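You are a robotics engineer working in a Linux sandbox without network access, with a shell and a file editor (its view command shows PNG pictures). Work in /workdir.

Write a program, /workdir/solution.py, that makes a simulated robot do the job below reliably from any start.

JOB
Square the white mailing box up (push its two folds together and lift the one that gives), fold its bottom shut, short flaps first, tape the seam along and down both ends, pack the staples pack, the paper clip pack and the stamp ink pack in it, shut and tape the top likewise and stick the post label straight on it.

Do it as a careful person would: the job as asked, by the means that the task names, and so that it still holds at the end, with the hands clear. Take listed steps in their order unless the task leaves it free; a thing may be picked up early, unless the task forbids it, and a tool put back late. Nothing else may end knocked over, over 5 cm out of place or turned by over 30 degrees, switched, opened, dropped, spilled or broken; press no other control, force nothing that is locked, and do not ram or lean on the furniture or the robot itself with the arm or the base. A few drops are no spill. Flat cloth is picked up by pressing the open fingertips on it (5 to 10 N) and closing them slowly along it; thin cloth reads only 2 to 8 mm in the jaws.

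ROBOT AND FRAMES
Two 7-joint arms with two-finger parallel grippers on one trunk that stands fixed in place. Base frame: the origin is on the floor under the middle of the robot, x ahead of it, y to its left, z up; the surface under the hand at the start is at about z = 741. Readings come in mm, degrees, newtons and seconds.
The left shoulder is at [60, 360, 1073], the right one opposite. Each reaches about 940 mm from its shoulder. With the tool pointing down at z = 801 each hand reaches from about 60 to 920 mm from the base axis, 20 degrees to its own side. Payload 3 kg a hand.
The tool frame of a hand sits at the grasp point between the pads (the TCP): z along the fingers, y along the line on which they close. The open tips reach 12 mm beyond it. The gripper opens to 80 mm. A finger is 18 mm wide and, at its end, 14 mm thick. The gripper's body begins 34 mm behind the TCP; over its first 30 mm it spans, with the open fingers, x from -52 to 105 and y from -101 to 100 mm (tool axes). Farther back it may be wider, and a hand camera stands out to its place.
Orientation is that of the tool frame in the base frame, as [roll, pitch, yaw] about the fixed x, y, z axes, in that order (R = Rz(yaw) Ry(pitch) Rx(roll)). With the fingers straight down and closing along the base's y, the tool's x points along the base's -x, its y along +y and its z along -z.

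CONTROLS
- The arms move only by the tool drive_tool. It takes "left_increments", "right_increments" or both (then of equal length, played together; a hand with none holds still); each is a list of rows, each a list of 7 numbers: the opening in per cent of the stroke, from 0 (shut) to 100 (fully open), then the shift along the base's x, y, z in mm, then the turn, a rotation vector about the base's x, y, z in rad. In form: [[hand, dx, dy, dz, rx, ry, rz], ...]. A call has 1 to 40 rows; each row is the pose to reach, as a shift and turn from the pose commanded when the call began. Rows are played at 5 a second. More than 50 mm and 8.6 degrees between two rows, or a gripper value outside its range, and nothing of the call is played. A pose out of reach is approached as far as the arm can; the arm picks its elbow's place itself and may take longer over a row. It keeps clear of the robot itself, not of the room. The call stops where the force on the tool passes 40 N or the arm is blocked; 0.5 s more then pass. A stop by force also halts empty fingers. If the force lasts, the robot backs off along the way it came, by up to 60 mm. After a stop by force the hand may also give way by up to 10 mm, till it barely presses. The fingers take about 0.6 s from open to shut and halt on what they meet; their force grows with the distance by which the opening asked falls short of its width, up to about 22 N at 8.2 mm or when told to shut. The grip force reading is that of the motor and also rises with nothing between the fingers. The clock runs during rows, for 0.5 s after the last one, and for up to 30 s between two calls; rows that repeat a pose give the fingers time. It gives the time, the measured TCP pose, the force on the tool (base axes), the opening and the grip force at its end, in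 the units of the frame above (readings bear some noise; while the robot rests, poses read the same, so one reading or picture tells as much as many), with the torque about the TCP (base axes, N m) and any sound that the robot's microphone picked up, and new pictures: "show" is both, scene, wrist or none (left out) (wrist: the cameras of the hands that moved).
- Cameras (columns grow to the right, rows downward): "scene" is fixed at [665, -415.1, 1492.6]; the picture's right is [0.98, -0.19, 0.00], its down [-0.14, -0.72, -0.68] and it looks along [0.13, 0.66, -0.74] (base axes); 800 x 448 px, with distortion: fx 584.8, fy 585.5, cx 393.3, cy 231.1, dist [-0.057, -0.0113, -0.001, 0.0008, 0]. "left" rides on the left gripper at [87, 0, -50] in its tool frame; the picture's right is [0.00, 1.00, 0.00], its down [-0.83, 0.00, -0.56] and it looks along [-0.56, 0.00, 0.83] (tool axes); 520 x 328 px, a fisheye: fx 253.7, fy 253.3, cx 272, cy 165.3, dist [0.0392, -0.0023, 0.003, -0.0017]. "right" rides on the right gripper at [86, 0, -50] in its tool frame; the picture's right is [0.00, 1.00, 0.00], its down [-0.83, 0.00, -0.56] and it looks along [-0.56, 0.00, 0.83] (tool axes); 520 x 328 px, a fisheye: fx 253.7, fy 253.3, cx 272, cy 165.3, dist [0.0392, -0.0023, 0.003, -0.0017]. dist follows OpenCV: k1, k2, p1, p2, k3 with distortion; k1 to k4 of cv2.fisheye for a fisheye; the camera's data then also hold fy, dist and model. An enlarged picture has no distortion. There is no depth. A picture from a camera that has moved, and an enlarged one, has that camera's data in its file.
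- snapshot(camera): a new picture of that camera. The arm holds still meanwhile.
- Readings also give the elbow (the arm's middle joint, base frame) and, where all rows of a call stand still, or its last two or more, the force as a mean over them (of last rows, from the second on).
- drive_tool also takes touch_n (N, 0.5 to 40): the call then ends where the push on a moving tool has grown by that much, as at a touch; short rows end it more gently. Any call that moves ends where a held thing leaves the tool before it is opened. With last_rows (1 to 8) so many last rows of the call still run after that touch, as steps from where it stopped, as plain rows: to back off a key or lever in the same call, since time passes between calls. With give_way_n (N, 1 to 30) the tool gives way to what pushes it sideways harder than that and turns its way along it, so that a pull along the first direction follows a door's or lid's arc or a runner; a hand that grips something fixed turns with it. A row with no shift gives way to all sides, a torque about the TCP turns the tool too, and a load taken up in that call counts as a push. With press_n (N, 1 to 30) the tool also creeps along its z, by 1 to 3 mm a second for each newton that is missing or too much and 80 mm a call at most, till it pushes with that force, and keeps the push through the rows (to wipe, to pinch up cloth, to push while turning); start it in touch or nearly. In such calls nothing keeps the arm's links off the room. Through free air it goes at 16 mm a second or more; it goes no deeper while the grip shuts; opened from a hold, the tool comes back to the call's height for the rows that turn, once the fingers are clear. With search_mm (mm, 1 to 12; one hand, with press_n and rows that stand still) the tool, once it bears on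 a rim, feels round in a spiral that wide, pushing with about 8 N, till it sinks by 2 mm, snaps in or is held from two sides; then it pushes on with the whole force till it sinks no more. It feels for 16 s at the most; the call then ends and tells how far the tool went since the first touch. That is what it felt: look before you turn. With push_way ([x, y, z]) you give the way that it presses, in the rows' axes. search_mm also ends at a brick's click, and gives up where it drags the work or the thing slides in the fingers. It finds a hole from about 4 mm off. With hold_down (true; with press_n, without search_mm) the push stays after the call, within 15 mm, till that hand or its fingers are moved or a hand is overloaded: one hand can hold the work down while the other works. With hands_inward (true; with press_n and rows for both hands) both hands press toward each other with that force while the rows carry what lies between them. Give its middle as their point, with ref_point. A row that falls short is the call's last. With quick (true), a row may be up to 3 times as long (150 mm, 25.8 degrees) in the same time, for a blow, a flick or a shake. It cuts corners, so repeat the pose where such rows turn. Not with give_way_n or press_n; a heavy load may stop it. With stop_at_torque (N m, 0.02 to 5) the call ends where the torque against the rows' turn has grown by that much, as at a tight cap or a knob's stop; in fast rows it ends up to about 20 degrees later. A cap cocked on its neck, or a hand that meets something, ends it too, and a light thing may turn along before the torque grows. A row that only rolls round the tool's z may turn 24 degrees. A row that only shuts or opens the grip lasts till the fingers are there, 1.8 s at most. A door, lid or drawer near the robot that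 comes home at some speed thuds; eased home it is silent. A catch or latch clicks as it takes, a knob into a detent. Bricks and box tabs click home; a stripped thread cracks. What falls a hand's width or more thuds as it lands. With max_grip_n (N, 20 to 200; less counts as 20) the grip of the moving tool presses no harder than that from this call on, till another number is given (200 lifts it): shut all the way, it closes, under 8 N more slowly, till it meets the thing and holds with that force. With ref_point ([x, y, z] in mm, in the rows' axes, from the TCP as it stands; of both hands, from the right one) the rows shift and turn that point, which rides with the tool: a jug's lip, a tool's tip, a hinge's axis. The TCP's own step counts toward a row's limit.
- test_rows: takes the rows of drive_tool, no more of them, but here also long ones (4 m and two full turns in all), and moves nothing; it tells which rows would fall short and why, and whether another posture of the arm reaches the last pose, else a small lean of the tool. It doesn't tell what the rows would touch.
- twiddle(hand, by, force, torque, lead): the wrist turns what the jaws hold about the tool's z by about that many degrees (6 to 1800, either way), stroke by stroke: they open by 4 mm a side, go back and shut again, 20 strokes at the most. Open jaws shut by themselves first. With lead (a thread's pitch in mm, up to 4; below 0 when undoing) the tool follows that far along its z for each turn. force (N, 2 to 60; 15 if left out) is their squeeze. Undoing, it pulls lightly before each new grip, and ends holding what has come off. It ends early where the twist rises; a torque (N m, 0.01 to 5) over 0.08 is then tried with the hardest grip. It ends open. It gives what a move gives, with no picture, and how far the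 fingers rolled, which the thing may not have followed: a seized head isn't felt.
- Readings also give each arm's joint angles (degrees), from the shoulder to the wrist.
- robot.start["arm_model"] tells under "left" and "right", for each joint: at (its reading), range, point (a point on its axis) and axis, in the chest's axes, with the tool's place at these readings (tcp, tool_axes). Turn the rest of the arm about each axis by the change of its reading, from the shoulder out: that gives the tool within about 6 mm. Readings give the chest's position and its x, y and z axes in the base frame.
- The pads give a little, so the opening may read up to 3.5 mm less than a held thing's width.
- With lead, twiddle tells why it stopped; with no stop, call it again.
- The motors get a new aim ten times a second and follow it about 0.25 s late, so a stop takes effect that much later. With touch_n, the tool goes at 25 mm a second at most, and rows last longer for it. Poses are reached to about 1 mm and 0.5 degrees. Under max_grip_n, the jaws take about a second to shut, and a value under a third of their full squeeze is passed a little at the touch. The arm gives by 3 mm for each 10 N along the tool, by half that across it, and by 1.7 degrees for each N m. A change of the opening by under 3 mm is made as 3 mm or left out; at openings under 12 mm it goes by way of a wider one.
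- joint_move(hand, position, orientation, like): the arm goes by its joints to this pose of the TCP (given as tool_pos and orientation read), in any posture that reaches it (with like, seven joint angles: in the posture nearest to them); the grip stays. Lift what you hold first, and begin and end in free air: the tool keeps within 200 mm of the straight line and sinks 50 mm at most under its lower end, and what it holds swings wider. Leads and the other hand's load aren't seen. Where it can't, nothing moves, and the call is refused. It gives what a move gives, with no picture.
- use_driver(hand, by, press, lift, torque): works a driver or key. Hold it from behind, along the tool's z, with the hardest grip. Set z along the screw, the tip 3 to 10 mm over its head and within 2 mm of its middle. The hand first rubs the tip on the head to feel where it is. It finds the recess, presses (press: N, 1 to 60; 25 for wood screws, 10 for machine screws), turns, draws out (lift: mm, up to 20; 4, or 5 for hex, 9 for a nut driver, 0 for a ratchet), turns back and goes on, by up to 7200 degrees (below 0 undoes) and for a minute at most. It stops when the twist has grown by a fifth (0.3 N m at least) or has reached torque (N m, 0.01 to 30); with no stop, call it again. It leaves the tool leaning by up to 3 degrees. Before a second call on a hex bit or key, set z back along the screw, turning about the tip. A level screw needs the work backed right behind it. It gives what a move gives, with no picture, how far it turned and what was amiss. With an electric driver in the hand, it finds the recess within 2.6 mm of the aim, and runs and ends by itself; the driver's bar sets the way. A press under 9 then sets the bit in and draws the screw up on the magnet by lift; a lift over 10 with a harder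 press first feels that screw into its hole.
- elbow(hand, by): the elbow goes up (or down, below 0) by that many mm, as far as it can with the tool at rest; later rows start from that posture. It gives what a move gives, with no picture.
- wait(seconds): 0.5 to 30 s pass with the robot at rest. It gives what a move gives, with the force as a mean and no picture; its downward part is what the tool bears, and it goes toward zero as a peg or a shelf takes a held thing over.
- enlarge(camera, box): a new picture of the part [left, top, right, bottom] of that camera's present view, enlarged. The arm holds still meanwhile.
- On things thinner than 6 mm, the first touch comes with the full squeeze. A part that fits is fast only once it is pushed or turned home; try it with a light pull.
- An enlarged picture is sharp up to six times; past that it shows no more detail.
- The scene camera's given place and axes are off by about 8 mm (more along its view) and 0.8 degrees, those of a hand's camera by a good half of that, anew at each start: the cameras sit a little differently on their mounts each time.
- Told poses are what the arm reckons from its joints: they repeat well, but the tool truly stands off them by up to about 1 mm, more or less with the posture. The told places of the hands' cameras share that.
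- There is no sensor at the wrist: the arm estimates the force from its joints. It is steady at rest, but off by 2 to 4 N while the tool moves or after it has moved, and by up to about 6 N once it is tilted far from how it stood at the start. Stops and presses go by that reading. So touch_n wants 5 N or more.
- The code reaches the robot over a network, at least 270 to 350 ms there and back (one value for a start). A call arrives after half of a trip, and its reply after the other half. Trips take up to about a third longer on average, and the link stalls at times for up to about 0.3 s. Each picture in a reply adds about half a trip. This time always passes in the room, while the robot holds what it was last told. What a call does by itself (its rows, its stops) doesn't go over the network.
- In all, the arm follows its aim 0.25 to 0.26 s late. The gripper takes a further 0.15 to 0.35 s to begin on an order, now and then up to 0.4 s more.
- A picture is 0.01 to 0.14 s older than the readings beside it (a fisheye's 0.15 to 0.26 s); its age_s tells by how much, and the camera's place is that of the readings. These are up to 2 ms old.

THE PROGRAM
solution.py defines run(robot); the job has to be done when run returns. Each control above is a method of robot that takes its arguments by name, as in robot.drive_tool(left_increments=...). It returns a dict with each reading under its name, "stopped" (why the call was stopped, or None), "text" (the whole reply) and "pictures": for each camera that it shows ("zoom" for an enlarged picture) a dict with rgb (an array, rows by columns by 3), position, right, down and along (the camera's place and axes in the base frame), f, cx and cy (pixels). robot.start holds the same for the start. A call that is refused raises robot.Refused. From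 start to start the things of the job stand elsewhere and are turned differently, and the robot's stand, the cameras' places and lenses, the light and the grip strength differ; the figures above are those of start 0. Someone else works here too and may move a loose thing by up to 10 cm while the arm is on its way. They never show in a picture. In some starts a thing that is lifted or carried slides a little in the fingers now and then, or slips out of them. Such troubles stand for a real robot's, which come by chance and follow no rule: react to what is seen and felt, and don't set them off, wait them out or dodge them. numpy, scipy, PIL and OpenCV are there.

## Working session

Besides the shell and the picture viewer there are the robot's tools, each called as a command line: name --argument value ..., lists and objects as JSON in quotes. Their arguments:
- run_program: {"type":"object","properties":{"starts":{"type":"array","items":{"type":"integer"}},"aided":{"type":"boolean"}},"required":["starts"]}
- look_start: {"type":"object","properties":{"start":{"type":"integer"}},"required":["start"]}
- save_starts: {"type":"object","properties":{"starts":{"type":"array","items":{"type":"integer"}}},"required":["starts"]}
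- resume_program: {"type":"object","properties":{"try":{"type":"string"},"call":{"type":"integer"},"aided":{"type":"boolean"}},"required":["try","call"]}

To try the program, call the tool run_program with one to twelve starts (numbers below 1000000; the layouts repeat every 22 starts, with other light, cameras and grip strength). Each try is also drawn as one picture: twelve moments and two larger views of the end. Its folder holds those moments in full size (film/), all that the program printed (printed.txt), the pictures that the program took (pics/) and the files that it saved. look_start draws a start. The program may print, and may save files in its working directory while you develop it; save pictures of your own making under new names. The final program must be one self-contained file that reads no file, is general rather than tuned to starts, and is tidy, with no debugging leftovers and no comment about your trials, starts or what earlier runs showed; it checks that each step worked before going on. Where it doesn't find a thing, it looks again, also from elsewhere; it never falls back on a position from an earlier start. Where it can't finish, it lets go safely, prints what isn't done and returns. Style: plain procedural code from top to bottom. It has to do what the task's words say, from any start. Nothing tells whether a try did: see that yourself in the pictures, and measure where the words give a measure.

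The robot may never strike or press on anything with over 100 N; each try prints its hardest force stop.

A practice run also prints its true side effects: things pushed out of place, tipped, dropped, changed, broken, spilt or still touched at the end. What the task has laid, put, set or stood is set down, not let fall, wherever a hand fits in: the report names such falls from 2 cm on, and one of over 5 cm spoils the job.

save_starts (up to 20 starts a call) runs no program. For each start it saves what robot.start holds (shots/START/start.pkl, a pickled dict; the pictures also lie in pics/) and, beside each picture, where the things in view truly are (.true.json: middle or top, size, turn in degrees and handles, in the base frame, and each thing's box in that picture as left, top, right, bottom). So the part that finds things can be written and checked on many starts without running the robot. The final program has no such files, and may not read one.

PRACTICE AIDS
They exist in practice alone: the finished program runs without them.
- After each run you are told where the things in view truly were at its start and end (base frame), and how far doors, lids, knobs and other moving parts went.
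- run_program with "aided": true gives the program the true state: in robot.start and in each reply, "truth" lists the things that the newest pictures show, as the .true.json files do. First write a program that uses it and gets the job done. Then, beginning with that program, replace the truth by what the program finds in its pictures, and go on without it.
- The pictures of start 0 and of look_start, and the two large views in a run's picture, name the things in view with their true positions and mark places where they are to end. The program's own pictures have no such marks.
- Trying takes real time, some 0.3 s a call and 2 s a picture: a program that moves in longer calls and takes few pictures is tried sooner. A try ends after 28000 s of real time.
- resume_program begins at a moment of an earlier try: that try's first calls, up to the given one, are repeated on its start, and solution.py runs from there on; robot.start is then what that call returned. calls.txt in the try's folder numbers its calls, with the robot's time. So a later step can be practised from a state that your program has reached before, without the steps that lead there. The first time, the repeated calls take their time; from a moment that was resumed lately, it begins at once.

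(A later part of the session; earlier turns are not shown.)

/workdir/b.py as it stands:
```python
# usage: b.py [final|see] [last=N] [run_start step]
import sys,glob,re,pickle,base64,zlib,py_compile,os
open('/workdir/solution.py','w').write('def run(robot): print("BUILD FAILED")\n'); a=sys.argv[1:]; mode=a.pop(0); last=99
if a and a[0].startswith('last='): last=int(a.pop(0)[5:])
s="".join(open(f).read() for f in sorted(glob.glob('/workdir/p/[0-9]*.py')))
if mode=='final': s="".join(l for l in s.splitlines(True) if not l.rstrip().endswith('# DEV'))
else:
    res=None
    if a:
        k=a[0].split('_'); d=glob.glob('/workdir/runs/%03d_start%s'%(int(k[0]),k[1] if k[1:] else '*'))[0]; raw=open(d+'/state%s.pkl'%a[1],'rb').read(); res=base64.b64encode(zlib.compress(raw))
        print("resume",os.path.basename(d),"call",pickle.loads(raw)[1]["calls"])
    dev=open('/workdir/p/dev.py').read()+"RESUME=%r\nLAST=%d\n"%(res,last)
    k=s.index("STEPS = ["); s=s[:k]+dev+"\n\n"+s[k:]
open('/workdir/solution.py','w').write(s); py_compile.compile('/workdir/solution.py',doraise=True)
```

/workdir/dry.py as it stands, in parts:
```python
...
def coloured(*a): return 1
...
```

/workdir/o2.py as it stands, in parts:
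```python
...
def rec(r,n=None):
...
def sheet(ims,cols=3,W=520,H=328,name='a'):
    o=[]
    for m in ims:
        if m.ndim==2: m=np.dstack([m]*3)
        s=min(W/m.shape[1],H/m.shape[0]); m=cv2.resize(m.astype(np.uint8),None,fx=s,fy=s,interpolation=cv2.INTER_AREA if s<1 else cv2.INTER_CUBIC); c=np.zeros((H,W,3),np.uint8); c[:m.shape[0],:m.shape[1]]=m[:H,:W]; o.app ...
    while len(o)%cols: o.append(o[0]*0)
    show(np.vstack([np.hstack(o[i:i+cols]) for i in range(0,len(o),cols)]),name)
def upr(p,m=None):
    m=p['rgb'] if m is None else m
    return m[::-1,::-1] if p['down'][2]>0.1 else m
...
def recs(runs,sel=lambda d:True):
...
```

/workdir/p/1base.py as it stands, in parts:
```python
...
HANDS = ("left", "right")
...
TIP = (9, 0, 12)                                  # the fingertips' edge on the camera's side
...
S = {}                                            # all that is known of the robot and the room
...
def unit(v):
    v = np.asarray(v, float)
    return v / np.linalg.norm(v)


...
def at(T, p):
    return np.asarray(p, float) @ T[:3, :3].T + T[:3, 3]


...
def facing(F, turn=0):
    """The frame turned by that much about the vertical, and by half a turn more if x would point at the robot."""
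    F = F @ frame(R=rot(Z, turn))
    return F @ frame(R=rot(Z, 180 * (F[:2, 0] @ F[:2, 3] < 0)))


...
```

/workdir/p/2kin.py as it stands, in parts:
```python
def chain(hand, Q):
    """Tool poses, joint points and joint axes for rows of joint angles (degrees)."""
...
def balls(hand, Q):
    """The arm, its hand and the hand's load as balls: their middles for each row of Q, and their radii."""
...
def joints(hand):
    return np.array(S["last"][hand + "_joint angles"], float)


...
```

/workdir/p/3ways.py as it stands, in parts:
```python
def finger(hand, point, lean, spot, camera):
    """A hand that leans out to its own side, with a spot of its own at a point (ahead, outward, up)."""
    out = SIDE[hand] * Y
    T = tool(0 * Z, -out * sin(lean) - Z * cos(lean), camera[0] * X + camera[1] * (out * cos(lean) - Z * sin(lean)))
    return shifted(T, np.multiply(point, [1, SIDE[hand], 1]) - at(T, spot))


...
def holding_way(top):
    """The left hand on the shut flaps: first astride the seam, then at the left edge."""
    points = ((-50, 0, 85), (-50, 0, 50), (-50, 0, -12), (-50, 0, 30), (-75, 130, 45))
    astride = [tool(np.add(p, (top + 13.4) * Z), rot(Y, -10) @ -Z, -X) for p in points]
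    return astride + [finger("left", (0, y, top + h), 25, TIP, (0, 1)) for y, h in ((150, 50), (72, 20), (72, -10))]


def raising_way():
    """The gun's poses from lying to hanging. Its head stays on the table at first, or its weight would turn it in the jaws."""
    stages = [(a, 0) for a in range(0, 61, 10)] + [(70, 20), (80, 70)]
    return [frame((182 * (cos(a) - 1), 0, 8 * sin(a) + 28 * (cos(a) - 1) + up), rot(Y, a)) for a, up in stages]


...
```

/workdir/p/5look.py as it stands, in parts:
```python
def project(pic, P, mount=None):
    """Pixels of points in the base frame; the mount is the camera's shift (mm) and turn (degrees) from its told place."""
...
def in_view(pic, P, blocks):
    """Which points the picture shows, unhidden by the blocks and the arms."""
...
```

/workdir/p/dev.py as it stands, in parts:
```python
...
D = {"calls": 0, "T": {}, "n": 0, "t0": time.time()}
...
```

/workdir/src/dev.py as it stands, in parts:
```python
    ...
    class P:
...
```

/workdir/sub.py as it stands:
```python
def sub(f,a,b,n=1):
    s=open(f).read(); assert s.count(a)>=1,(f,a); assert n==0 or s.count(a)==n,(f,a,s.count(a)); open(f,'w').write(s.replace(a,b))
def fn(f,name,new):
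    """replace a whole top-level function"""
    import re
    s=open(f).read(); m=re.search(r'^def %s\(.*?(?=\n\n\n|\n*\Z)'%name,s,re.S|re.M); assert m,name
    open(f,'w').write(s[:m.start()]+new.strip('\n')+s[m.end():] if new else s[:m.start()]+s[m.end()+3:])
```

```bash
cd /workdir && cat dry.py o2.py tile.py; ls runs | tail -20; nproc; free -g; df -h . | tail -1
```

```text
import os; os.environ['OMP_NUM_THREADS']='1'; os.environ['OPENBLAS_NUM_THREADS']='1'
import warnings; warnings.simplefilter("ignore")
import sys,io,contextlib,json,glob
exec(compile(open('/workdir/solution.py').read(),'/workdir/solution.py','exec'))
_o=open('/workdir/off.py').read(); exec(_o[_o.index('def truths'):_o.index("exec(open('/workdir/src/kin")])
from multiprocessing import Pool
class Fake:
    class Refused(Exception): pass
    def __init__(s,i):
        s.start=start(i); T=truths(i); s.worst={}; s.i=i; s.tilt=0
        for k in ("red tape gun","post label","order board"):
            if k not in T:
                t=dict(truths(9)[k]); M=TB[i]@inv(TB[9]); T[k]=dict(t,centre=at(M,t["centre"]),yaw=t["yaw"]+heading(M[:3,0]))
                if k=="order board": T[k]["centre"]=np.mean([T[n]["centre"] for n in PACKS],0)
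                T[k]["foot_top_z"]=[999,999]
        s.start["truth"]=list(T.values()); s.r={k:v for k,v in s.start.items() if k not in("truth",)}; s.r["text"]="snap rip"
    def set(s,h,q):
        T=chain(h,q)[0][0]; s.r[h+"_gripper_width"]=S["grip"][h]+4 if S["grip"][h] else 22; s.r.update({h+"_joint angles":q,h+"_tool_pos":T[:3,3],h+"_orientation":Rotation.from_matrix(T[:3,:3]).as_euler("xyz",degrees=True)})
    def joint_move(s,hand,like,**k): 
        s.set(hand,np.array(like)); s.r["stopped"]=None
        if holds(hand,"tape gun"): s.tilt=max(s.tilt,round(np.degrees(np.arccos(measured(hand)[2,0]))))
        return dict(s.r)
    def drive_tool(s,**k):
        s.r["text"]="snap rip"; s.r["stopped"]=None
        hs=[h for h in HANDS if h+"_increments" in k]
        for j in range(len(k[hs[0]+"_increments"])):
            for h in hs:
                row=k[h+"_increments"][j]; A=S["aim"][h]; T=frame(A[:3,3]+row[1:4],Rotation.from_rotvec(row[4:]).as_matrix()@A[:3,:3])
                if "touch_n" in k and T[2,3]<D["zt"]+11.5: s.r["stopped"]="touch"; return dict(s.r)
                q,m=solve(h,T,s.r[h+"_joint angles"],3); s.set(h,q[0])
                if m[0]>3: s.r["text"]="out of reach"
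            if j%3==0:
                (P,r),(P2,r2)=[balls(h,s.r[h+"_joint angles"]) for h in HANDS]
                M=cdist(P[0],P2[0])-r2-r[:,None]; W=[(M.min(),"arms%d,%d"%np.unravel_index(M.argmin(),M.shape))]+[((distance(p[0],b)-rr).min(),n[:7]) for p,rr in((P,r),(P2,r2)) for n,b in S["solids"].items() if n in("room","leaflet") or (n in("tape gun","label feeder","staples pack","stamp ink pack") and D["step"] not in (8,12,13,14,18,19))]
                for d,n in W:
                    if d<-4.5*(n[:4]=="arms"):
                        fs=[f for f in traceback.extract_stack() if f.filename.endswith("solution.py") and f.name not in("call","move","go","run","grip")]
                        key="%d %s"%(D["step"],n); v=(round(d),"%d%s"%(fs[0].lineno,"".join("/"+f.name[:6] for f in fs[1:]))); s.worst[key]=min(s.worst.get(key,v),v)
        return dict(s.r)
    def wait(s,**k): return dict(s.r)
    def snapshot(s,**k): return dict(s.r)
TB=pickle.load(open('/workdir/tables.pkl','rb')); TB[12]=pickle.load(open('/workdir/tables2.pkl','rb'))[12]
def pictures(c): return []
def find_table(p,h):
    F=TB[S["robot"].robot.i].copy(); F[2,3]=D["zt"]; put("table",F); put("room",F); return True
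def locate(name,*a,**k):
    if name not in S["at"]:
        D["moved"]=0; put(name,true_pose(name) if name!="leaflet" else S["at"]["table"]@frame((LF[S["robot"].robot.i],-600,0)))
    return True
LF=pickle.load(open('/workdir/leaf.pkl','rb'))
def still_there(*a): return True
def calibrate(*a): return True
def coloured(*a): return 1
def seen_hold(h,c): return S["held"][h][1]
def dev_fail(): print("Stopped",sys.exc_info()[1])
_grip=grip
def grip(h,mm):
    _grip(h,mm); return mm+4 if mm else 22
def f(i):
    os.chdir('/tmp'); S.clear(); D.clear(); D.update(dry=1,calls=0,T={},n=0,t0=time.time()); o=io.StringIO(); R=Fake(i); t=time.time()
    with contextlib.redirect_stdout(o):
        try: run(R)
        except Exception: print("Stopped crash",traceback.format_exc()[-700:].replace("\n"," "))
    o=o.getvalue(); open('/tmp/dry%d.txt'%i,'w').write(o); L=o.split("\n")
    rooms=[int(l.split()[-1]) for l in L if l.startswith("travel")]+[99]
    return "%2d step %d tilt %d room %d %s %s"%(i,D["step"],R.tilt,min(rooms),R.worst,[l for l in L if l.startswith("Stopped")])
if __name__=="__main__":
    for s in Pool(2).imap(f,[int(a) for a in sys.argv[1:]] or range(22)): print(s,flush=True)
import os; os.environ['OMP_NUM_THREADS']='1'; os.environ['OPENBLAS_NUM_THREADS']='1'
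import json,glob,pickle,sys,time
for f in sorted(glob.glob("/workdir/p/[0-9]*.py")): exec(compile(open(f).read().split("STEPS = [")[0],f,"exec"))
np.set_printoptions(precision=1, suppress=True, linewidth=200)
_o=open('/workdir/off.py').read(); exec(_o[_o.index('def load'):_o.index("exec(open('/workdir/src/kin")])
_dv=open('/workdir/src/dev.py').read(); exec(_dv[_dv.index('ROOMS='):_dv.index('def solid')])
_d=start(9); S.update(model=_d['arm_model'],chest=_d['chest position'],solids={},held={},grip={'left':60,'right':60},last=dict(_d))
def devroom(i):
    Rm=S["room"]=np.array(ROOMS[i])
    S["solids"]={"table":[block(Rm,[530,-640,-40],[1300,555,0])],"wall":[block(Rm,[-900,540,-800],[1500,900,1500])]}
    return Rm
def rec(r,n=None):
    f=r if n is None else sorted(glob.glob('/workdir/runs/%03d_start%s/rec*.pkl'%tuple(map(int,r.split('_')))))[n-1 if n>0 else n]
    d=pickle.load(open(f,'rb')); S.update(d['S']); S['last']=d['last']
    if 'held' not in d['S']:
        S['held']={}
        if 'form' in S: S['form']['taped']=S['form']['upper'][0]>85
        for k in ('at','solids'):
            if 'label' in S[k]: S[k]['label feeder']=S[k].pop('label')
        if d['name']=='label': d['name']='label feeder'
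    for p in d['pics']: p['rgb']=cv2.imdecode(p['rgb'],1)
    return d
def sheet(ims,cols=3,W=520,H=328,name='a'):
    o=[]
    for m in ims:
        if m.ndim==2: m=np.dstack([m]*3)
        s=min(W/m.shape[1],H/m.shape[0]); m=cv2.resize(m.astype(np.uint8),None,fx=s,fy=s,interpolation=cv2.INTER_AREA if s<1 else cv2.INTER_CUBIC); c=np.zeros((H,W,3),np.uint8); c[:m.shape[0],:m.shape[1]]=m[:H,:W]; o.append(c)
    while len(o)%cols: o.append(o[0]*0)
    show(np.vstack([np.hstack(o[i:i+cols]) for i in range(0,len(o),cols)]),name)
def upr(p,m=None):
    m=p['rgb'] if m is None else m
    return m[::-1,::-1] if p['down'][2]>0.1 else m
def dev(d):
    S.setdefault('mount',{c:np.zeros(6) for c in ('left','right','scene')}); out=[]
    for p in d['pics']:
        for k in ('position','right','down','along'): p[k]=np.array(p[k],float)
        p.setdefault('model','plain'); q=develop(p,p['name'])
        if d['kind']=='calib' and p['name']!='scene' and 'arms' not in p:
            M=inv(frame((87,0,-50),np.column_stack([Y,(-.83,0,-.56),(-.56,0,.83)]))); b=hand_balls(80)[-4:]; q['arms']=np.c_[at(q['told']@M,b[:,:3]),b[:,3]+3]
        if 'arms' in p: q['arms']=p['arms']
        out.append(q)
    return out
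def overlay(p,blocks,others=[],s=2,sp=4,crop=True,hidden=False):
    m=cv2.resize(p['rgb'],None,fx=s,fy=s,interpolation=cv2.INTER_CUBIC); P,Dn=marked(outline(blocks,sp),blocks); v=in_view(p,P,blocks+others)
    if v.any():
        uv,ac,ch=edge_profiles(p,P[v],Dn[v],3); off,cl=peaks(ch); g=(cl*np.exp(-(off/1.5)**2)).max(1); uv=((uv+.5)*s-.5).round().astype(int)
        for (x,y),k in zip(uv,g): m[y:y+1+(s>1),x:x+1+(s>1)]=(0,255,0) if k>.4 else (255,0,255)
        if crop: lo=np.maximum(uv.min(0)-25,0); hi=uv.max(0)+25; m=m[lo[1]:hi[1],lo[0]:hi[0]]
    return upr(p,m).copy()
_dv=open('/workdir/p/dev.py').read(); exec(_dv[_dv.index('def true_pose'):_dv.index('def record')]); D={}
def fresh(): return D['T']
def tp(d,name=None):
    D.update(T=d.get('all') or d['T'],zt=d['zt']); return true_pose(name or d['name'])
def recs(runs,sel=lambda d:True):
    M=pickle.load(open('/workdir/mounts.pkl','rb'))
    for r in runs:
        for f in sorted(glob.glob('/workdir/runs/%03d_start%s/rec*.pkl'%(int(r.split('_')[0]),(r.split('_')+['*'])[1]))):
            d=pickle.load(open(f,'rb'))
            if not sel(d): continue
            d=rec(f); k=f.split('start')[1].split('/')[0]; d['id']="%d_%s %s"%(int(f.split('/')[-2][:3]),k,int(f[-7:-4]))
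            if 'mount' not in d['S']: S['mount'],S['white']=M[k]
            yield d,dev(d)

def seen(*a,**k): pass
def held(*a,**k): D['held']=a
def log(*a,**k): print(*a)
import sys,glob,cv2,numpy as np,os
# usage: tile.py [-r run[_start]] [-c cols] [-w width] patterns...
a=sys.argv[1:]; run=sorted(glob.glob('/workdir/runs/*'),key=lambda p:int(os.path.basename(p).split('_')[0]))[-1]; cols=2; W=800; out='a'
while a and a[0] in('-r','-c','-w','-o'):
    if a[0]=='-r': k=a[1].split('_'); run=glob.glob('/workdir/runs/%03d_start%s'%(int(k[0]),k[1] if k[1:] else '*'))[0]
    if a[0]=='-c': cols=int(a[1])
    if a[0]=='-w': W=int(a[1])
    if a[0]=='-o': out=a[1]
    a=a[2:]
fs=[]
for p in a or ['*']:
    if p=='film': fs+=sorted(glob.glob(run+'/film/*.png'))
    elif p.startswith('/'): fs+=sorted(glob.glob(run+p))
    elif ':' in p:
        lo,hi=p.split(':'); fs+=[f for f in sorted(glob.glob(run+'/pics/*.png'),key=lambda f:int(os.path.basename(f).split('_')[0]))][int(lo) if lo else None:int(hi) if hi else None]
    else: fs+=[f for f in sorted(glob.glob(run+'/pics/*'+p+'*.png')) if '/000_' not in f]
m0=cv2.imread(fs[0]); H=int(W*m0.shape[0]/m0.shape[1]); ims=[]
for f in fs:
    m=cv2.imread(f); J=f[:-4]+".json"; m=m[::-1,::-1] if os.path.exists(J) and __import__("json").load(open(J))["down"][2]>0.3 else m; s=min(W/m.shape[1],H/m.shape[0]); m=cv2.resize(m,None,fx=s,fy=s,interpolation=cv2.INTER_AREA if s<1 else cv2.INTER_CUBIC)
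    c=np.zeros((H,W,3),np.uint8); c[:m.shape[0],:m.shape[1]]=m[:H,:W]; c=(255*(c/255.)**0.8).astype(np.uint8); cv2.putText(c,os.path.basename(f)[:-4],(4,16),0,0.5,(0,255,255),1); ims.append(c)
while len(ims)%cols: ims.append(ims[0]*0)
cv2.imwrite('/workdir/v/%s.png'%out,np.vstack([np.hstack(ims[i:i+cols]) for i in range(0,len(ims),cols)])); print(run,len(fs))
049_start9
050_start9
051_start9
052_start9
053_start9
054_start9
055_start9
056_start9
057_start9
058_start9
059_start0
059_start13
059_start4
059_start7
060_start7
061_start0
061_start7
062_start0
062_start4
062_start7
2
               total        used        free      shared  buff/cache   available
Mem:               3           0           3           0           0           3
Swap:              0           0           0
/dev/vda        252G  2.6G   79G   4% /
```

```bash
cd /workdir && awk '/== 8/,0' runs/062_start0/log.txt | cut -c1-230 | head -70
```

```text
216 == 8 tape the bottom call 216 clock 449 real 390 cpu 50
216 travel right [-29.4  25.7  45.7 108.5 -22.2  55.   15.5] room 65
219   locate tape gun rec 27 0.73 moved [-0.1  0.4  0. ] err [-0.3 -0.5 -0.5  0. ]
220 travel right [ 33.8  42.1 -20.3  89.7  17.4  51.3  85.3] room 34
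224   check tape gun rec 28 0.76 moved [-0.4  0.6 -0.1] err [-0.7  0.1 -0.5 -0. ]
227 travel right [ 4.8 56.6 54.2 59.5 56.6 40.1 72.4] room 25
227 route right free 24 ends 24
231 travel left [ 12.8 -26.3   0.3 135.2   1.7  47.1  -3.7] room 39
234   held tape gun rec 29 0.59 [1.8 1.2 0.4]
235 travel left [ 41.  -10.6 -21.3 141.1 -11.   39.8  26.8] room 22
239   check box rec 30 0.54 moved [-1.1 -0.3 -0.1] err [-1.9  1.2 -0.5 -0. ] [92. 54. 81. 56. 95.] [ -1.   0. -12.   2.   3.]
241 travel right [ 5.1 56.7 54.1 59.1 57.  40.2 72.1] room 26
244  gun cmd [120.  -0. 133.] is [125.7  -2.  133.3] F [ 2.4  0.6 -1.6] FL [-3.8 -0.1 29.2] w 22.1 
245  gun cmd [118.3   0.  172. ] is [123.4  -2.  171.8] F [ 2.6  1.3 -1.2] FL [-3.5 -0.8 28.9] w 22.1 
246  gun cmd [120.   0. 183.] is [120.2  -1.1 183.1] F [-1.   1.4 -1.8] FL [-3.3 -0.4 28.7] w 22.1 
247  gun cmd [117.5   0.  189. ] is [116.8  -0.2 188.6] F [-0.7  2.1 -2.8] FL [-2.8 -0.2 28.1] w 22.1 
248  gun cmd [106.    0.  190.5] is [104.8  -0.4 190.7] F [-1.7  1.2 -0.9] FL [-2.9  0.1 28.2] w 22.1 
249  gun cmd [ 93.   0. 185.] is [ 91.9   0.3 190.8] F [0.2 0.8 8.9] FL [-2.  -0.3 27.6] w 22.1 heard: rip
250  gun cmd [ 45.   0. 185.] is [ 42.7   0.9 190.9] F [ 1.1  2.1 10.8] FL [-2.4 -0.3 28.1] w 22.1 heard: rip
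255   ! 255 drive_tool right hand out of reach, approached as far as the arm can: row 14 (row 14: the arm would meet the other arm; short by 6.0 mm and 0.0 degrees) | the left forearm
255   File "solution.py", line 1675, in carry_out
    step(*arguments)
    ~~~~^^^^^^^^^^^^
  File "solution.py", line 1364, in tape_seam
    run_tape(top)
    ~~~~~~~~^^^^^
  File "solution.py", line 1350, in run_tape
    go("right", T, step=6, turn=3)
    ~~^^^^^^^^^^^^^^^^^^^^^^^^^^^^
  File "solution.py", line 175, in go
    return move({hand: poses}, **options)
  File "solution.py", line 169, in move
    raise Trouble(reply["stopped"] or "a hand fell short of its way")
<run_path>.Trouble: a hand fell short of its way

255 at call 255 L [574.8 268.2 933.4] F[-4.2 -2.3 31. ] w79.4 R [ 592.1  197.8 1113. ] F[5.5 2.  6.1] w23.0 right hand out of reach, approached as far as the arm can: row 14 (row 14: the arm would meet the other arm; short by 6.0 
258 babof=90 fbof=90 lbof=94 rbof=93 baw=93 lw=87 rw=87
259   ! 259 drive_tool the left forearm leant on something, up to 8 N | heard: rip
260 travel left [ 28.2 -31.5 -18.4 140.3  -8.1  66.7 -27.8] room 34
264   locate box rec 32 0.58 moved [ 0.9 -1.7 -0.1] err [ 1.1  1.9 -0.5 -0. ] [93. 87. 92. 72. 47.] [  0.  -3.  -2. -18. -46.]
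264 travel right [ 3.9 58.1 57.4 59.5 53.6 38.7 72.9] room 25
264 route right free 30 ends 30
267 travel left [ 23.8 -26.9  -9.5 135.3  -4.9  47.3   0.9] room 39
270   held tape gun rec 33 0.60 [ 0.3 -0.2  0.1]
271 travel left [ 40.8 -10.9 -21.2 141.4 -11.1  39.8  26.6] room 22
275   check box rec 34 0.44 moved [-2.1 -0.7 -0. ] err [-1.   1.1 -0.5 -0.1] [ 92.  95.  93. 107. -10.] [  -1.    4.   -0.   16. -102.]
277 travel right [ 4.  57.9 57.2 59.5 54.2 38.9 72.7] room 25
280  gun cmd [120.   0. 133.] is [125.9  -0.4 132.6] F [ 2.3  2.3 -3.3] FL [-7.1  0.4 27.1] w 22.1 
281  gun cmd [118.1  -0.  172. ] is [123.9  -0.3 171.1] F [ 1.7  2.3 -4.7] FL [-7.7  0.2 28.4] w 22.2 
282  gun cmd [120.  -0. 183.] is [121.7   0.6 183.2] F [-0.8  2.1 -2.6] FL [-7.8  0.6 28.3] w 22.1 
283  gun cmd [117.5  -0.  189. ] is [116.6  -0.5 189.3] F [-0.4  0.4 -2.7] FL [-7.3  0.4 27.8] w 22.1 
284  gun cmd [106.    0.  190.5] is [105.2  -0.6 190.9] F [-0.6  1.9 -0.7] FL [-7.6  0.4 28.3] w 22.1 
285  gun cmd [ 93.  -0. 185.] is [ 92.3  -0.3 191.1] F [ 1.2  1.9 11.7] FL [-6.5 -0.  27.7] w 22.1 heard: rip
286  gun cmd [ 45.  -0. 185.] is [ 43.6  -0.4 190.7] F [ 0.5  2.3 10.8] FL [-6.5  0.2 27.5] w 22.1 heard: rip
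291   ! 291 drive_tool right hand out of reach, approached as far as the arm can: row 15 (row 15: the arm would meet the other arm; short by 7.0 mm and 1.0 degrees) | the left forearm
291   File "solution.py", line 1675, in carry_out
    step(*arguments)
    ~~~~^^^^^^^^^^^^
  File "solution.py", line 1364, in tape_seam
    run_tape(top)
    ~~~~~~~~^^^^^
  File "solution.py", line 1350, in run_tape
    go("right", T, step=6, turn=3)
    ~~^^^^^^^^^^^^^^^^^^^^^^^^^^^^
  File "solution.py", line 175, in go
    return move({hand: poses}, **options)
  File "solution.py", line 169, in move
    raise Trouble(reply["stopped"] or "a hand fell short of its way")
<run_path>.Trouble: a hand fell short of its way
```

```bash
cd /workdir && cat > t.py <<'E'
exec(open('o2.py').read())
d=rec('62_0',31); print(d['kind'],d['call']); print(d['last']['text'][-100:])
print(joints('left'),joints('right'))
(P,r),(P2,r2)=[balls(h,joints(h)) for h in HANDS]
M=cdist(P[0],P2[0])-r2-r[:,None]
for k in np.argsort(M.ravel())[:8]:
    i,j=np.unravel_index(k,M.shape); print(i,j,M[i,j].round(),P[0][i],P2[0][j],r[i],r2[j])
print(chain('left',joints('left'))[1][0]); print(chain('right',joints('right'))[1][0])
print(S['at']['box'])
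sheet([upr(p) for p in d['pics']],cols=2,W=800,H=448)
E
python3 t.py; grep -n "255" runs/062_start0/calls.txt | head -3; grep -m1 -n "would meet" runs/062_start0/printed.txt | cut -c1-400; ls runs/062_start0 runs/062_start0/film | head -100 | tr '\n' ' '
```

```text
fail 258
taken
[  63.8   16.7  -61.2  129.9   52.    54.1 -123.3] [-13.2  52.6  71.9  95.8  81.5  25.8  41.7]
8 33 -5.0 [ 545.7  253.  1169. ] [ 591.5  196.8 1158.8] 58.0 20.0
8 34 4.0 [ 545.7  253.  1169. ] [ 590.2  196.7 1208.8] 58.0 20.0
20 32 6.0 [ 575.3  261.  1005. ] [ 621.8  196.5 1035.6] 19.0 60.0
20 31 16.0 [ 575.3  261.  1005. ] [578.5 197.8 968.4] 19.0 38.0
8 26 19.0 [ 545.7  253.  1169. ] [ 585.8  200.3 1112.4] 58.0 10.0
17 32 25.0 [ 615.9  305.9 1012.3] [ 621.8  196.5 1035.6] 27.0 60.0
8 28 26.0 [ 545.7  253.  1169. ] [ 599.8  199.9 1112.8] 58.0 10.0
16 32 27.0 [615.7 292.3 983.3] [ 621.8  196.5 1035.6] 22.0 60.0
[[  59.9  360.  1072.9]
 [  59.9  360.  1072.9]
 [ 100.   278.5 1375.6]
 [ 181.7  276.3 1364.2]
 [ 502.5  314.1 1140.7]
 [ 502.5  314.1 1140.7]
 [ 576.   311.4 1023.3]]
[[  59.9 -360.  1072.9]
 [  59.9 -360.  1072.9]
 [ 304.3 -417.3 1264.8]
 [ 337.4 -344.6 1244.5]
 [ 527.3   -8.  1174.4]
 [ 527.3   -8.  1174.4]
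 [ 590.3   98.2 1111.5]]
[[ -1.   -0.    0.  573.3]
 [  0.   -1.    0.  198.9]
 [  0.    0.    1.  740.5]
 [  0.    0.    0.    1. ]]
129:129 255.8 s drive_tool
255:255 524.1 s drive_tool
1:  ! 255 drive_tool right hand out of reach, approached as far as the arm can: row 14 (row 14: the arm would meet the other arm; short by 6.0 mm and 0.0 degrees) | the left forearm
runs/062_start0: calls.txt film film.png log.txt pics printed.txt rec001.pkl rec002.pkl rec003.pkl rec004.pkl rec005.pkl rec006.pkl rec007.pkl rec008.pkl rec009.pkl rec010.pkl rec011.pkl rec012.pkl rec013.pkl rec014.pkl rec015.pkl rec016.pkl rec017.pkl rec018.pkl rec019.pkl rec020.pkl rec021.pkl rec022.pkl rec023.pkl rec024.pkl rec025.pkl rec026.pkl rec027.pkl rec028.pkl rec029.pkl rec030.pkl rec031.pkl rec032.pkl rec033.pkl rec034.pkl rec035.pkl rec036.pkl rec037.pkl rec038.pkl rec039.pkl rec040.pkl rec041.pkl rec042.pkl rec043.pkl solution.py state0.pkl state1.pkl state2.pkl state3.pkl state4.pkl state5.pkl state6.pkl state7.pkl state8.pkl  runs/062_start0/film: 00_0s.png 01_30s.png 02_80s.png 03_114s.png 04_179s.png 05_242s.png 06_347s.png 07_481s.png 08_553s.png 09_592s.png 10_681s.png 11_786s.png 
```

View /workdir/v/a.png

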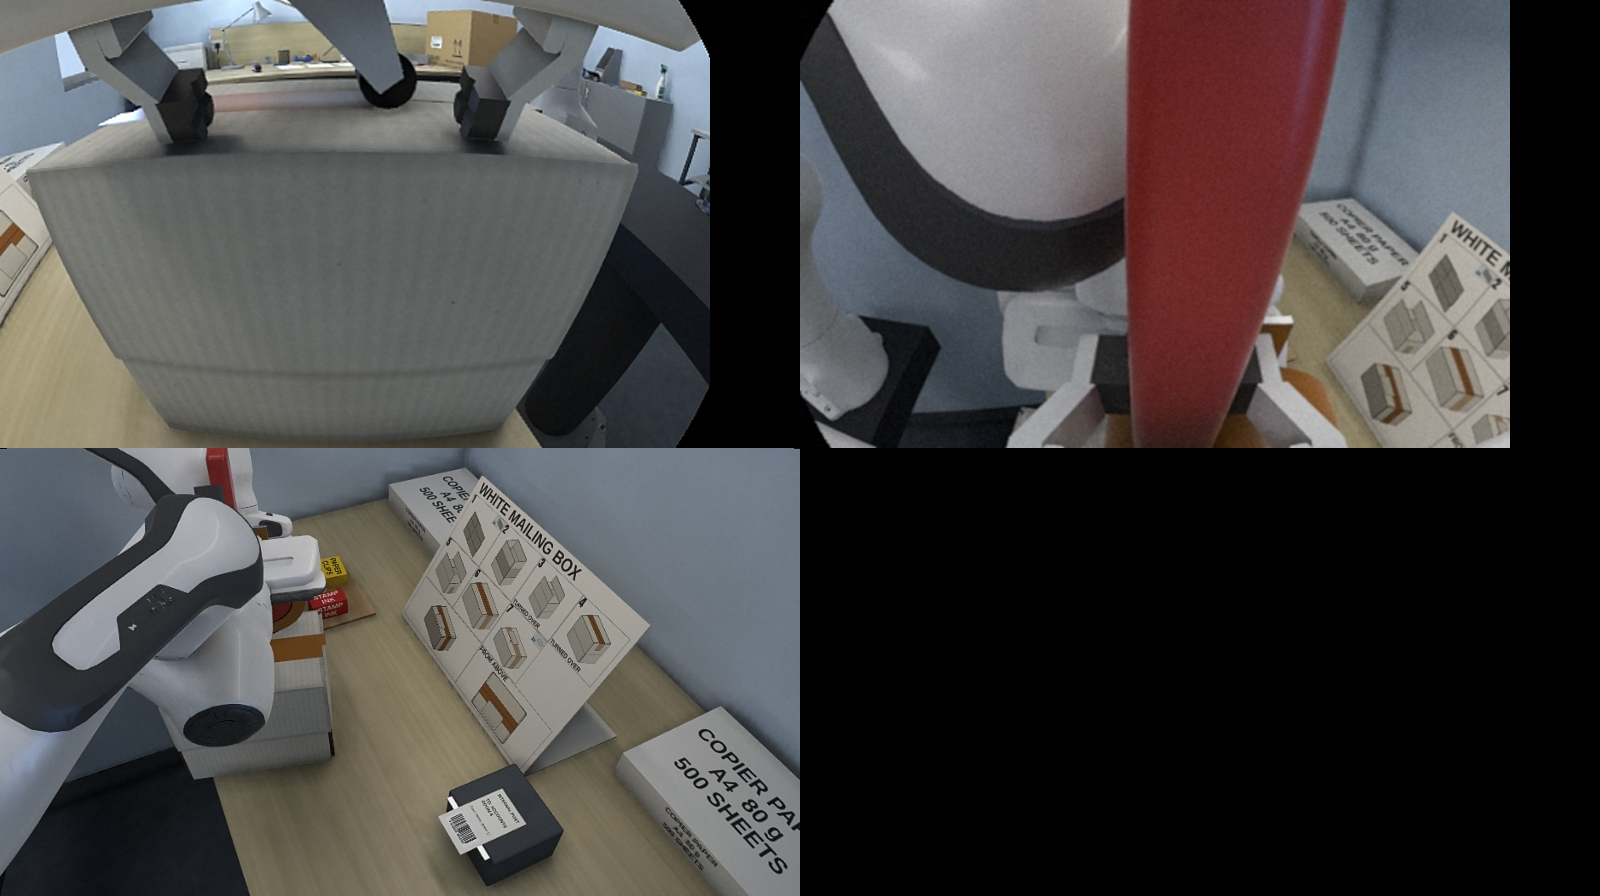

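```bash
cd /workdir
cat > x.py <<'E'
from sub import *
f='p/3ways.py'
sub(f,'''finger("left", (0, y, top + h), 25, TIP, (0, 1)) for y, h in ((150, 50), (72, 20), (72, -10))]''','''finger("left", (0, y, top + h), 42, TIP, (0, 1)) for y, h in ((150, 50), (70, 20), (70, -8))]''')
sub(f,"[(70, 20), (80, 70)]","[(60, 20), (60, 100)]")
sub('dry.py','if d<-4.5*(n[:4]=="arms"):','if d<(12 if D["step"] in (8,18) else -4.5)*(n[:4]=="arms"):')
E
python3 x.py && python3 b.py see && timeout 570 python3 dry.py 0 2 5 6 9 16 7 4 13 11 1 3
```

```text
 0 step 20 tilt 31 room 13 {} []
 2 step 20 tilt 34 room 14 {} []
 5 step 20 tilt 37 room 12 {} []
 6 step 20 tilt 33 room 10 {} []
 9 step 20 tilt 42 room 12 {} []
16 step 20 tilt 39 room 11 {} []
 7 step 20 tilt 62 room 6 {} []
 4 step 20 tilt 42 room 8 {} []
13 step 20 tilt 36 room 6 {} []
11 step 20 tilt 33 room 6 {} []
 1 step 20 tilt 40 room 7 {} []
 3 step 20 tilt 42 room 7 {} []
```

```bash
cd /workdir && cat > t.py <<'E'
exec(open('o2.py').read())
ims=[]
for d,pics in recs(['62_4'],lambda d:d['step'] in (12,13,14) and (d['kind']=='stowed' or d['kind']=='check' and d['name']=='box')):
    P = at(S["at"]["box"], [(x, y, 60) for x in range(-104, 105, 8) for y in range(-72, 73, 8)])
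    pics=pics[:1]
    print(d['id'],d['kind'],d['name'],[round(float(coloured(pics,P,c,S["solids"]["box"])),3) for c in ('blue','yellow','red')], in_view(pics[0],P,S["solids"]["box"]).mean())
    ims.append(upr(pics[0]))
d=rec('62_7',-1); ims+=[upr(p) for p in d['pics']]
sheet(ims)
E
python3 t.py; awk '/== 12/,/== 15/' runs/062_start4/log.txt | cut -c1-200
```

```text
62_4 44 check box [0.089, 0.0, 0.0] 1.0
62_4 46 stowed staples pack [0.082, 0.0, 0.0] 1.0
62_4 50 check box [0.0, 0.649, 0.0] 0.8966861598440545
62_4 52 stowed paper clip pack [0.092, 0.086, 0.0] 0.9688109161793372
62_4 56 check box [0.072, 0.07, 0.12] 1.0
62_4 58 stowed stamp ink pack [0.0, 0.069, 0.082] 1.0
388 == 12 pack the staples pack call 388 clock 774 real 721 cpu 76
388 travel left [10.3 25.4 -6.4 99.8  3.3 54.9 -1.7] room 36
391   locate staples pack rec 41 0.67 moved [-0.1 -0.9 -1. ] err [ 0.5 -0.8  0.3  0.1]
391 hold [10.  10.   7.5  7.5  5.   5.   1.2  2.5]
392 travel left [ -4.5  55.6  20.1  69.1 -39.5  67.5 -59. ] room 22
395   check staples pack rec 42 0.53 moved [-0.4 -0.7 -1.7] err [ 1.  -0.   0.3 -1.5]
397 staples pack L [797.7 326.3 777.4] F[-1.5  2.1 -1. ] w44.6 
398   held staples pack rec 43 0.61 [ 2.1 -2.3 -0.6]
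399 travel left [   2.8   29.9   30.4  104.4  -22.    30.9 -173.3] room 21
399 route left free 42 ends 42
406   check box rec 44 0.70 moved [0.2 0.8 0. ] err [-0.1  1.3  0.6  0.5] [ 88. -64.   1. -63.  -0.] [ 0. -1.  0. -1. -0.]
407   held staples pack rec 45 0.63 [ 2.6 -1.5 -8.3]
409 down L [666.2  -5.1 780.7] F[-1.2  0.2 -0.6] w44.3 
413 staples pack share 0.91
413 == 13 pack the paper clip pack call 413 clock 813 real 764 cpu 79
414 travel left [ 5.9 42.6 -2.4 71.7  1.8 65.7 -0.5] room 34
414 route left free 70 ends 75
420   locate paper clip pack rec 47 0.59 moved [ 2.5  0.5 -0.9] err [-1.5 -0.3  0.3 -0.7]
420 hold [  10.  -209.3    7.5 -164.3    5.  -201.2    2.5 -208.4]
420 travel left [  -0.8   50.7    5.3   87.    -6.8   16.6 -179. ] room 23
424   check paper clip pack rec 48 0.70 moved [1.2 0.1 0.2] err [-0.3 -0.3  0.3 -0.5]
426 paper clip pack L [875.6 300.9 772.1] F[-2.2  0.   1.7] w65.0 
427   held paper clip pack rec 49 0.74 [ 1.3 -1.9  0.6]
428 travel left [   8.8   32.1   23.8  102.5  -19.8   22.9 -174.4] room 14
428 route left free 49 ends 57
434   check box rec 50 0.75 moved [-0.7  0.5  0. ] err [-1.   1.   0.6  0.5] [ 87. -64.   1. -62.  -0.] [-0. -1.  0.  0. -0.]
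435   held paper clip pack rec 51 0.73 [ 1.8 -2.9  0.2]
437 down L [688.6 -22.  771.5] F[-1.3 -2.1  4.1] w65.0 
441 paper clip pack share 1.00
441 == 14 pack the stamp ink pack call 441 clock 859 real 809 cpu 82
441 travel left [10.6 35.9  0.9 82.6 -0.6 61.5  1.2] room 43
441 route left free 47 ends 68
447   locate stamp ink pack rec 53 0.67 moved [0.4 1.7 0.8] err [-1.2 -0.2  0.3  0.4]
447 hold [   7.5  -51.1    7.5  -75.8    5.  -253.3    2.5 -197.5]
448 travel left [ -18.    61.4   40.9   76.7  -57.    40.6 -143.2] room 6
452   check stamp ink pack rec 54 0.52 moved [-0.7  0.2 -1.5] err [-2.  -0.1  0.3 -1.1]
454 stamp ink pack L [860.  204.7 778.6] F[ 0.7 -0.6  2.1] w35.2 
455   held stamp ink pack rec 55 0.61 [ 1.3 -2.6  0.7]
456 travel left [  -0.6   31.2   34.3  103.7  -25.8   31.9 -171. ] room 26
456 route left free 24 ends 24
462   check box rec 56 0.69 moved [ 2.9 -4.8  0.8] err [-0.2  1.7  0.6  0.2] [ 88. -64.   1. -62.  -0.] [-0. -1.  0.  0. -0.]
463   held stamp ink pack rec 57 0.57 [ 1.4 -3.4  0.8]
465 down L [668.3  -7.6 809.5] F[ 0.4 -0.3  1.1] w35.4 
469 stamp ink pack share 0.77
469 == 15 fold the top's short flaps call 469 clock 904 real 854 cpu 86
```

View /workdir/v/a.png

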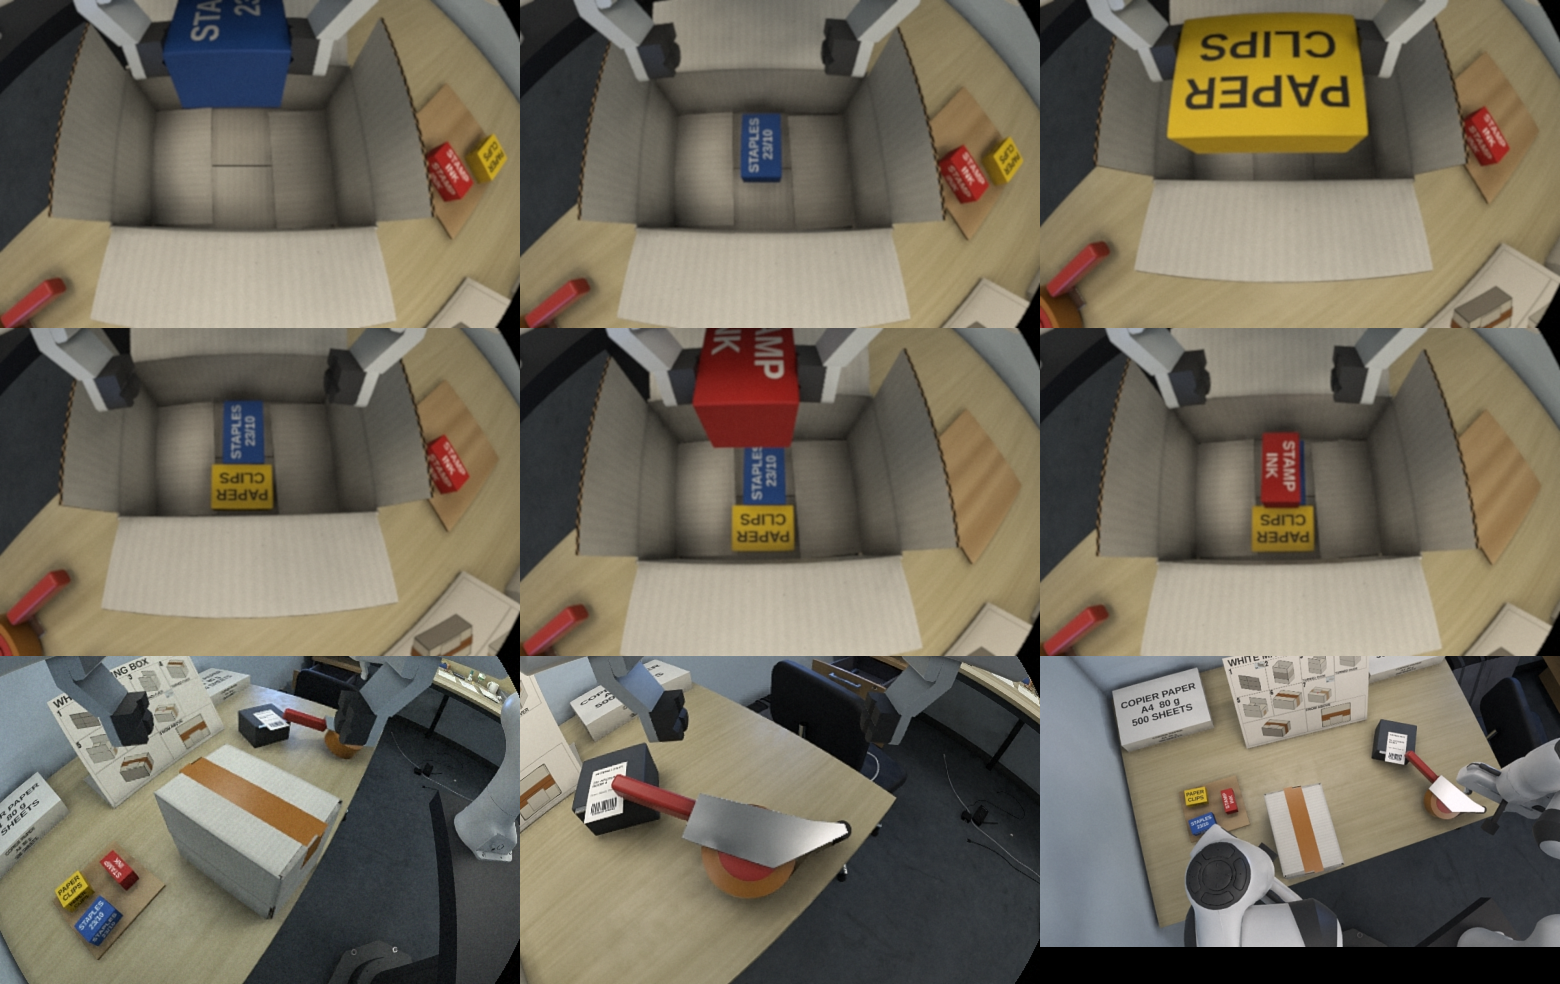

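```bash
cd /workdir && cat > t.py <<'E'
exec(open('o2.py').read())
ims=[]
for d,pics in recs(['62_7','62_4'],lambda d:d['step'] in (8,18) and (d['kind']=='tape' or d['kind']=='locate' and d['name']=='box' and d['call']<300)):
    F=facing(S['at']['box']); top=178 if d['step']==8 else 104
    for p in pics:
      for e in (-1,1):
        c=at(F,(e*114,0,top-25))
        if in_view(p,c[None],S['solids']['box'])[0] and abs(unit(c-p['told'][:3,3])@F[:3,0])>.2:
            u,v=project(p,c).astype(int); m=cv2.getRectSubPix(p['rgb'],(110,90),(float(u),float(v))); m=cv2.resize(upr(p,m),None,fx=3,fy=3,interpolation=cv2.INTER_CUBIC); cv2.putText(m,d['id']+' %d'%e,(4,14),0,.5,(255,255,0)); ims.append(m)
print(len(ims)); sheet(ims[:2]+ims[-8:],cols=5,W=330,H=270)
print([k for k in d['T']])
E
python3 t.py
```

```text
4
['box', 'post label', 'box left wall', 'order board', 'box left top flap', 'box back wall', 'box front top flap', 'box right wall', 'box back top flap', 'box right top flap', 'mailing box leaflet']
```

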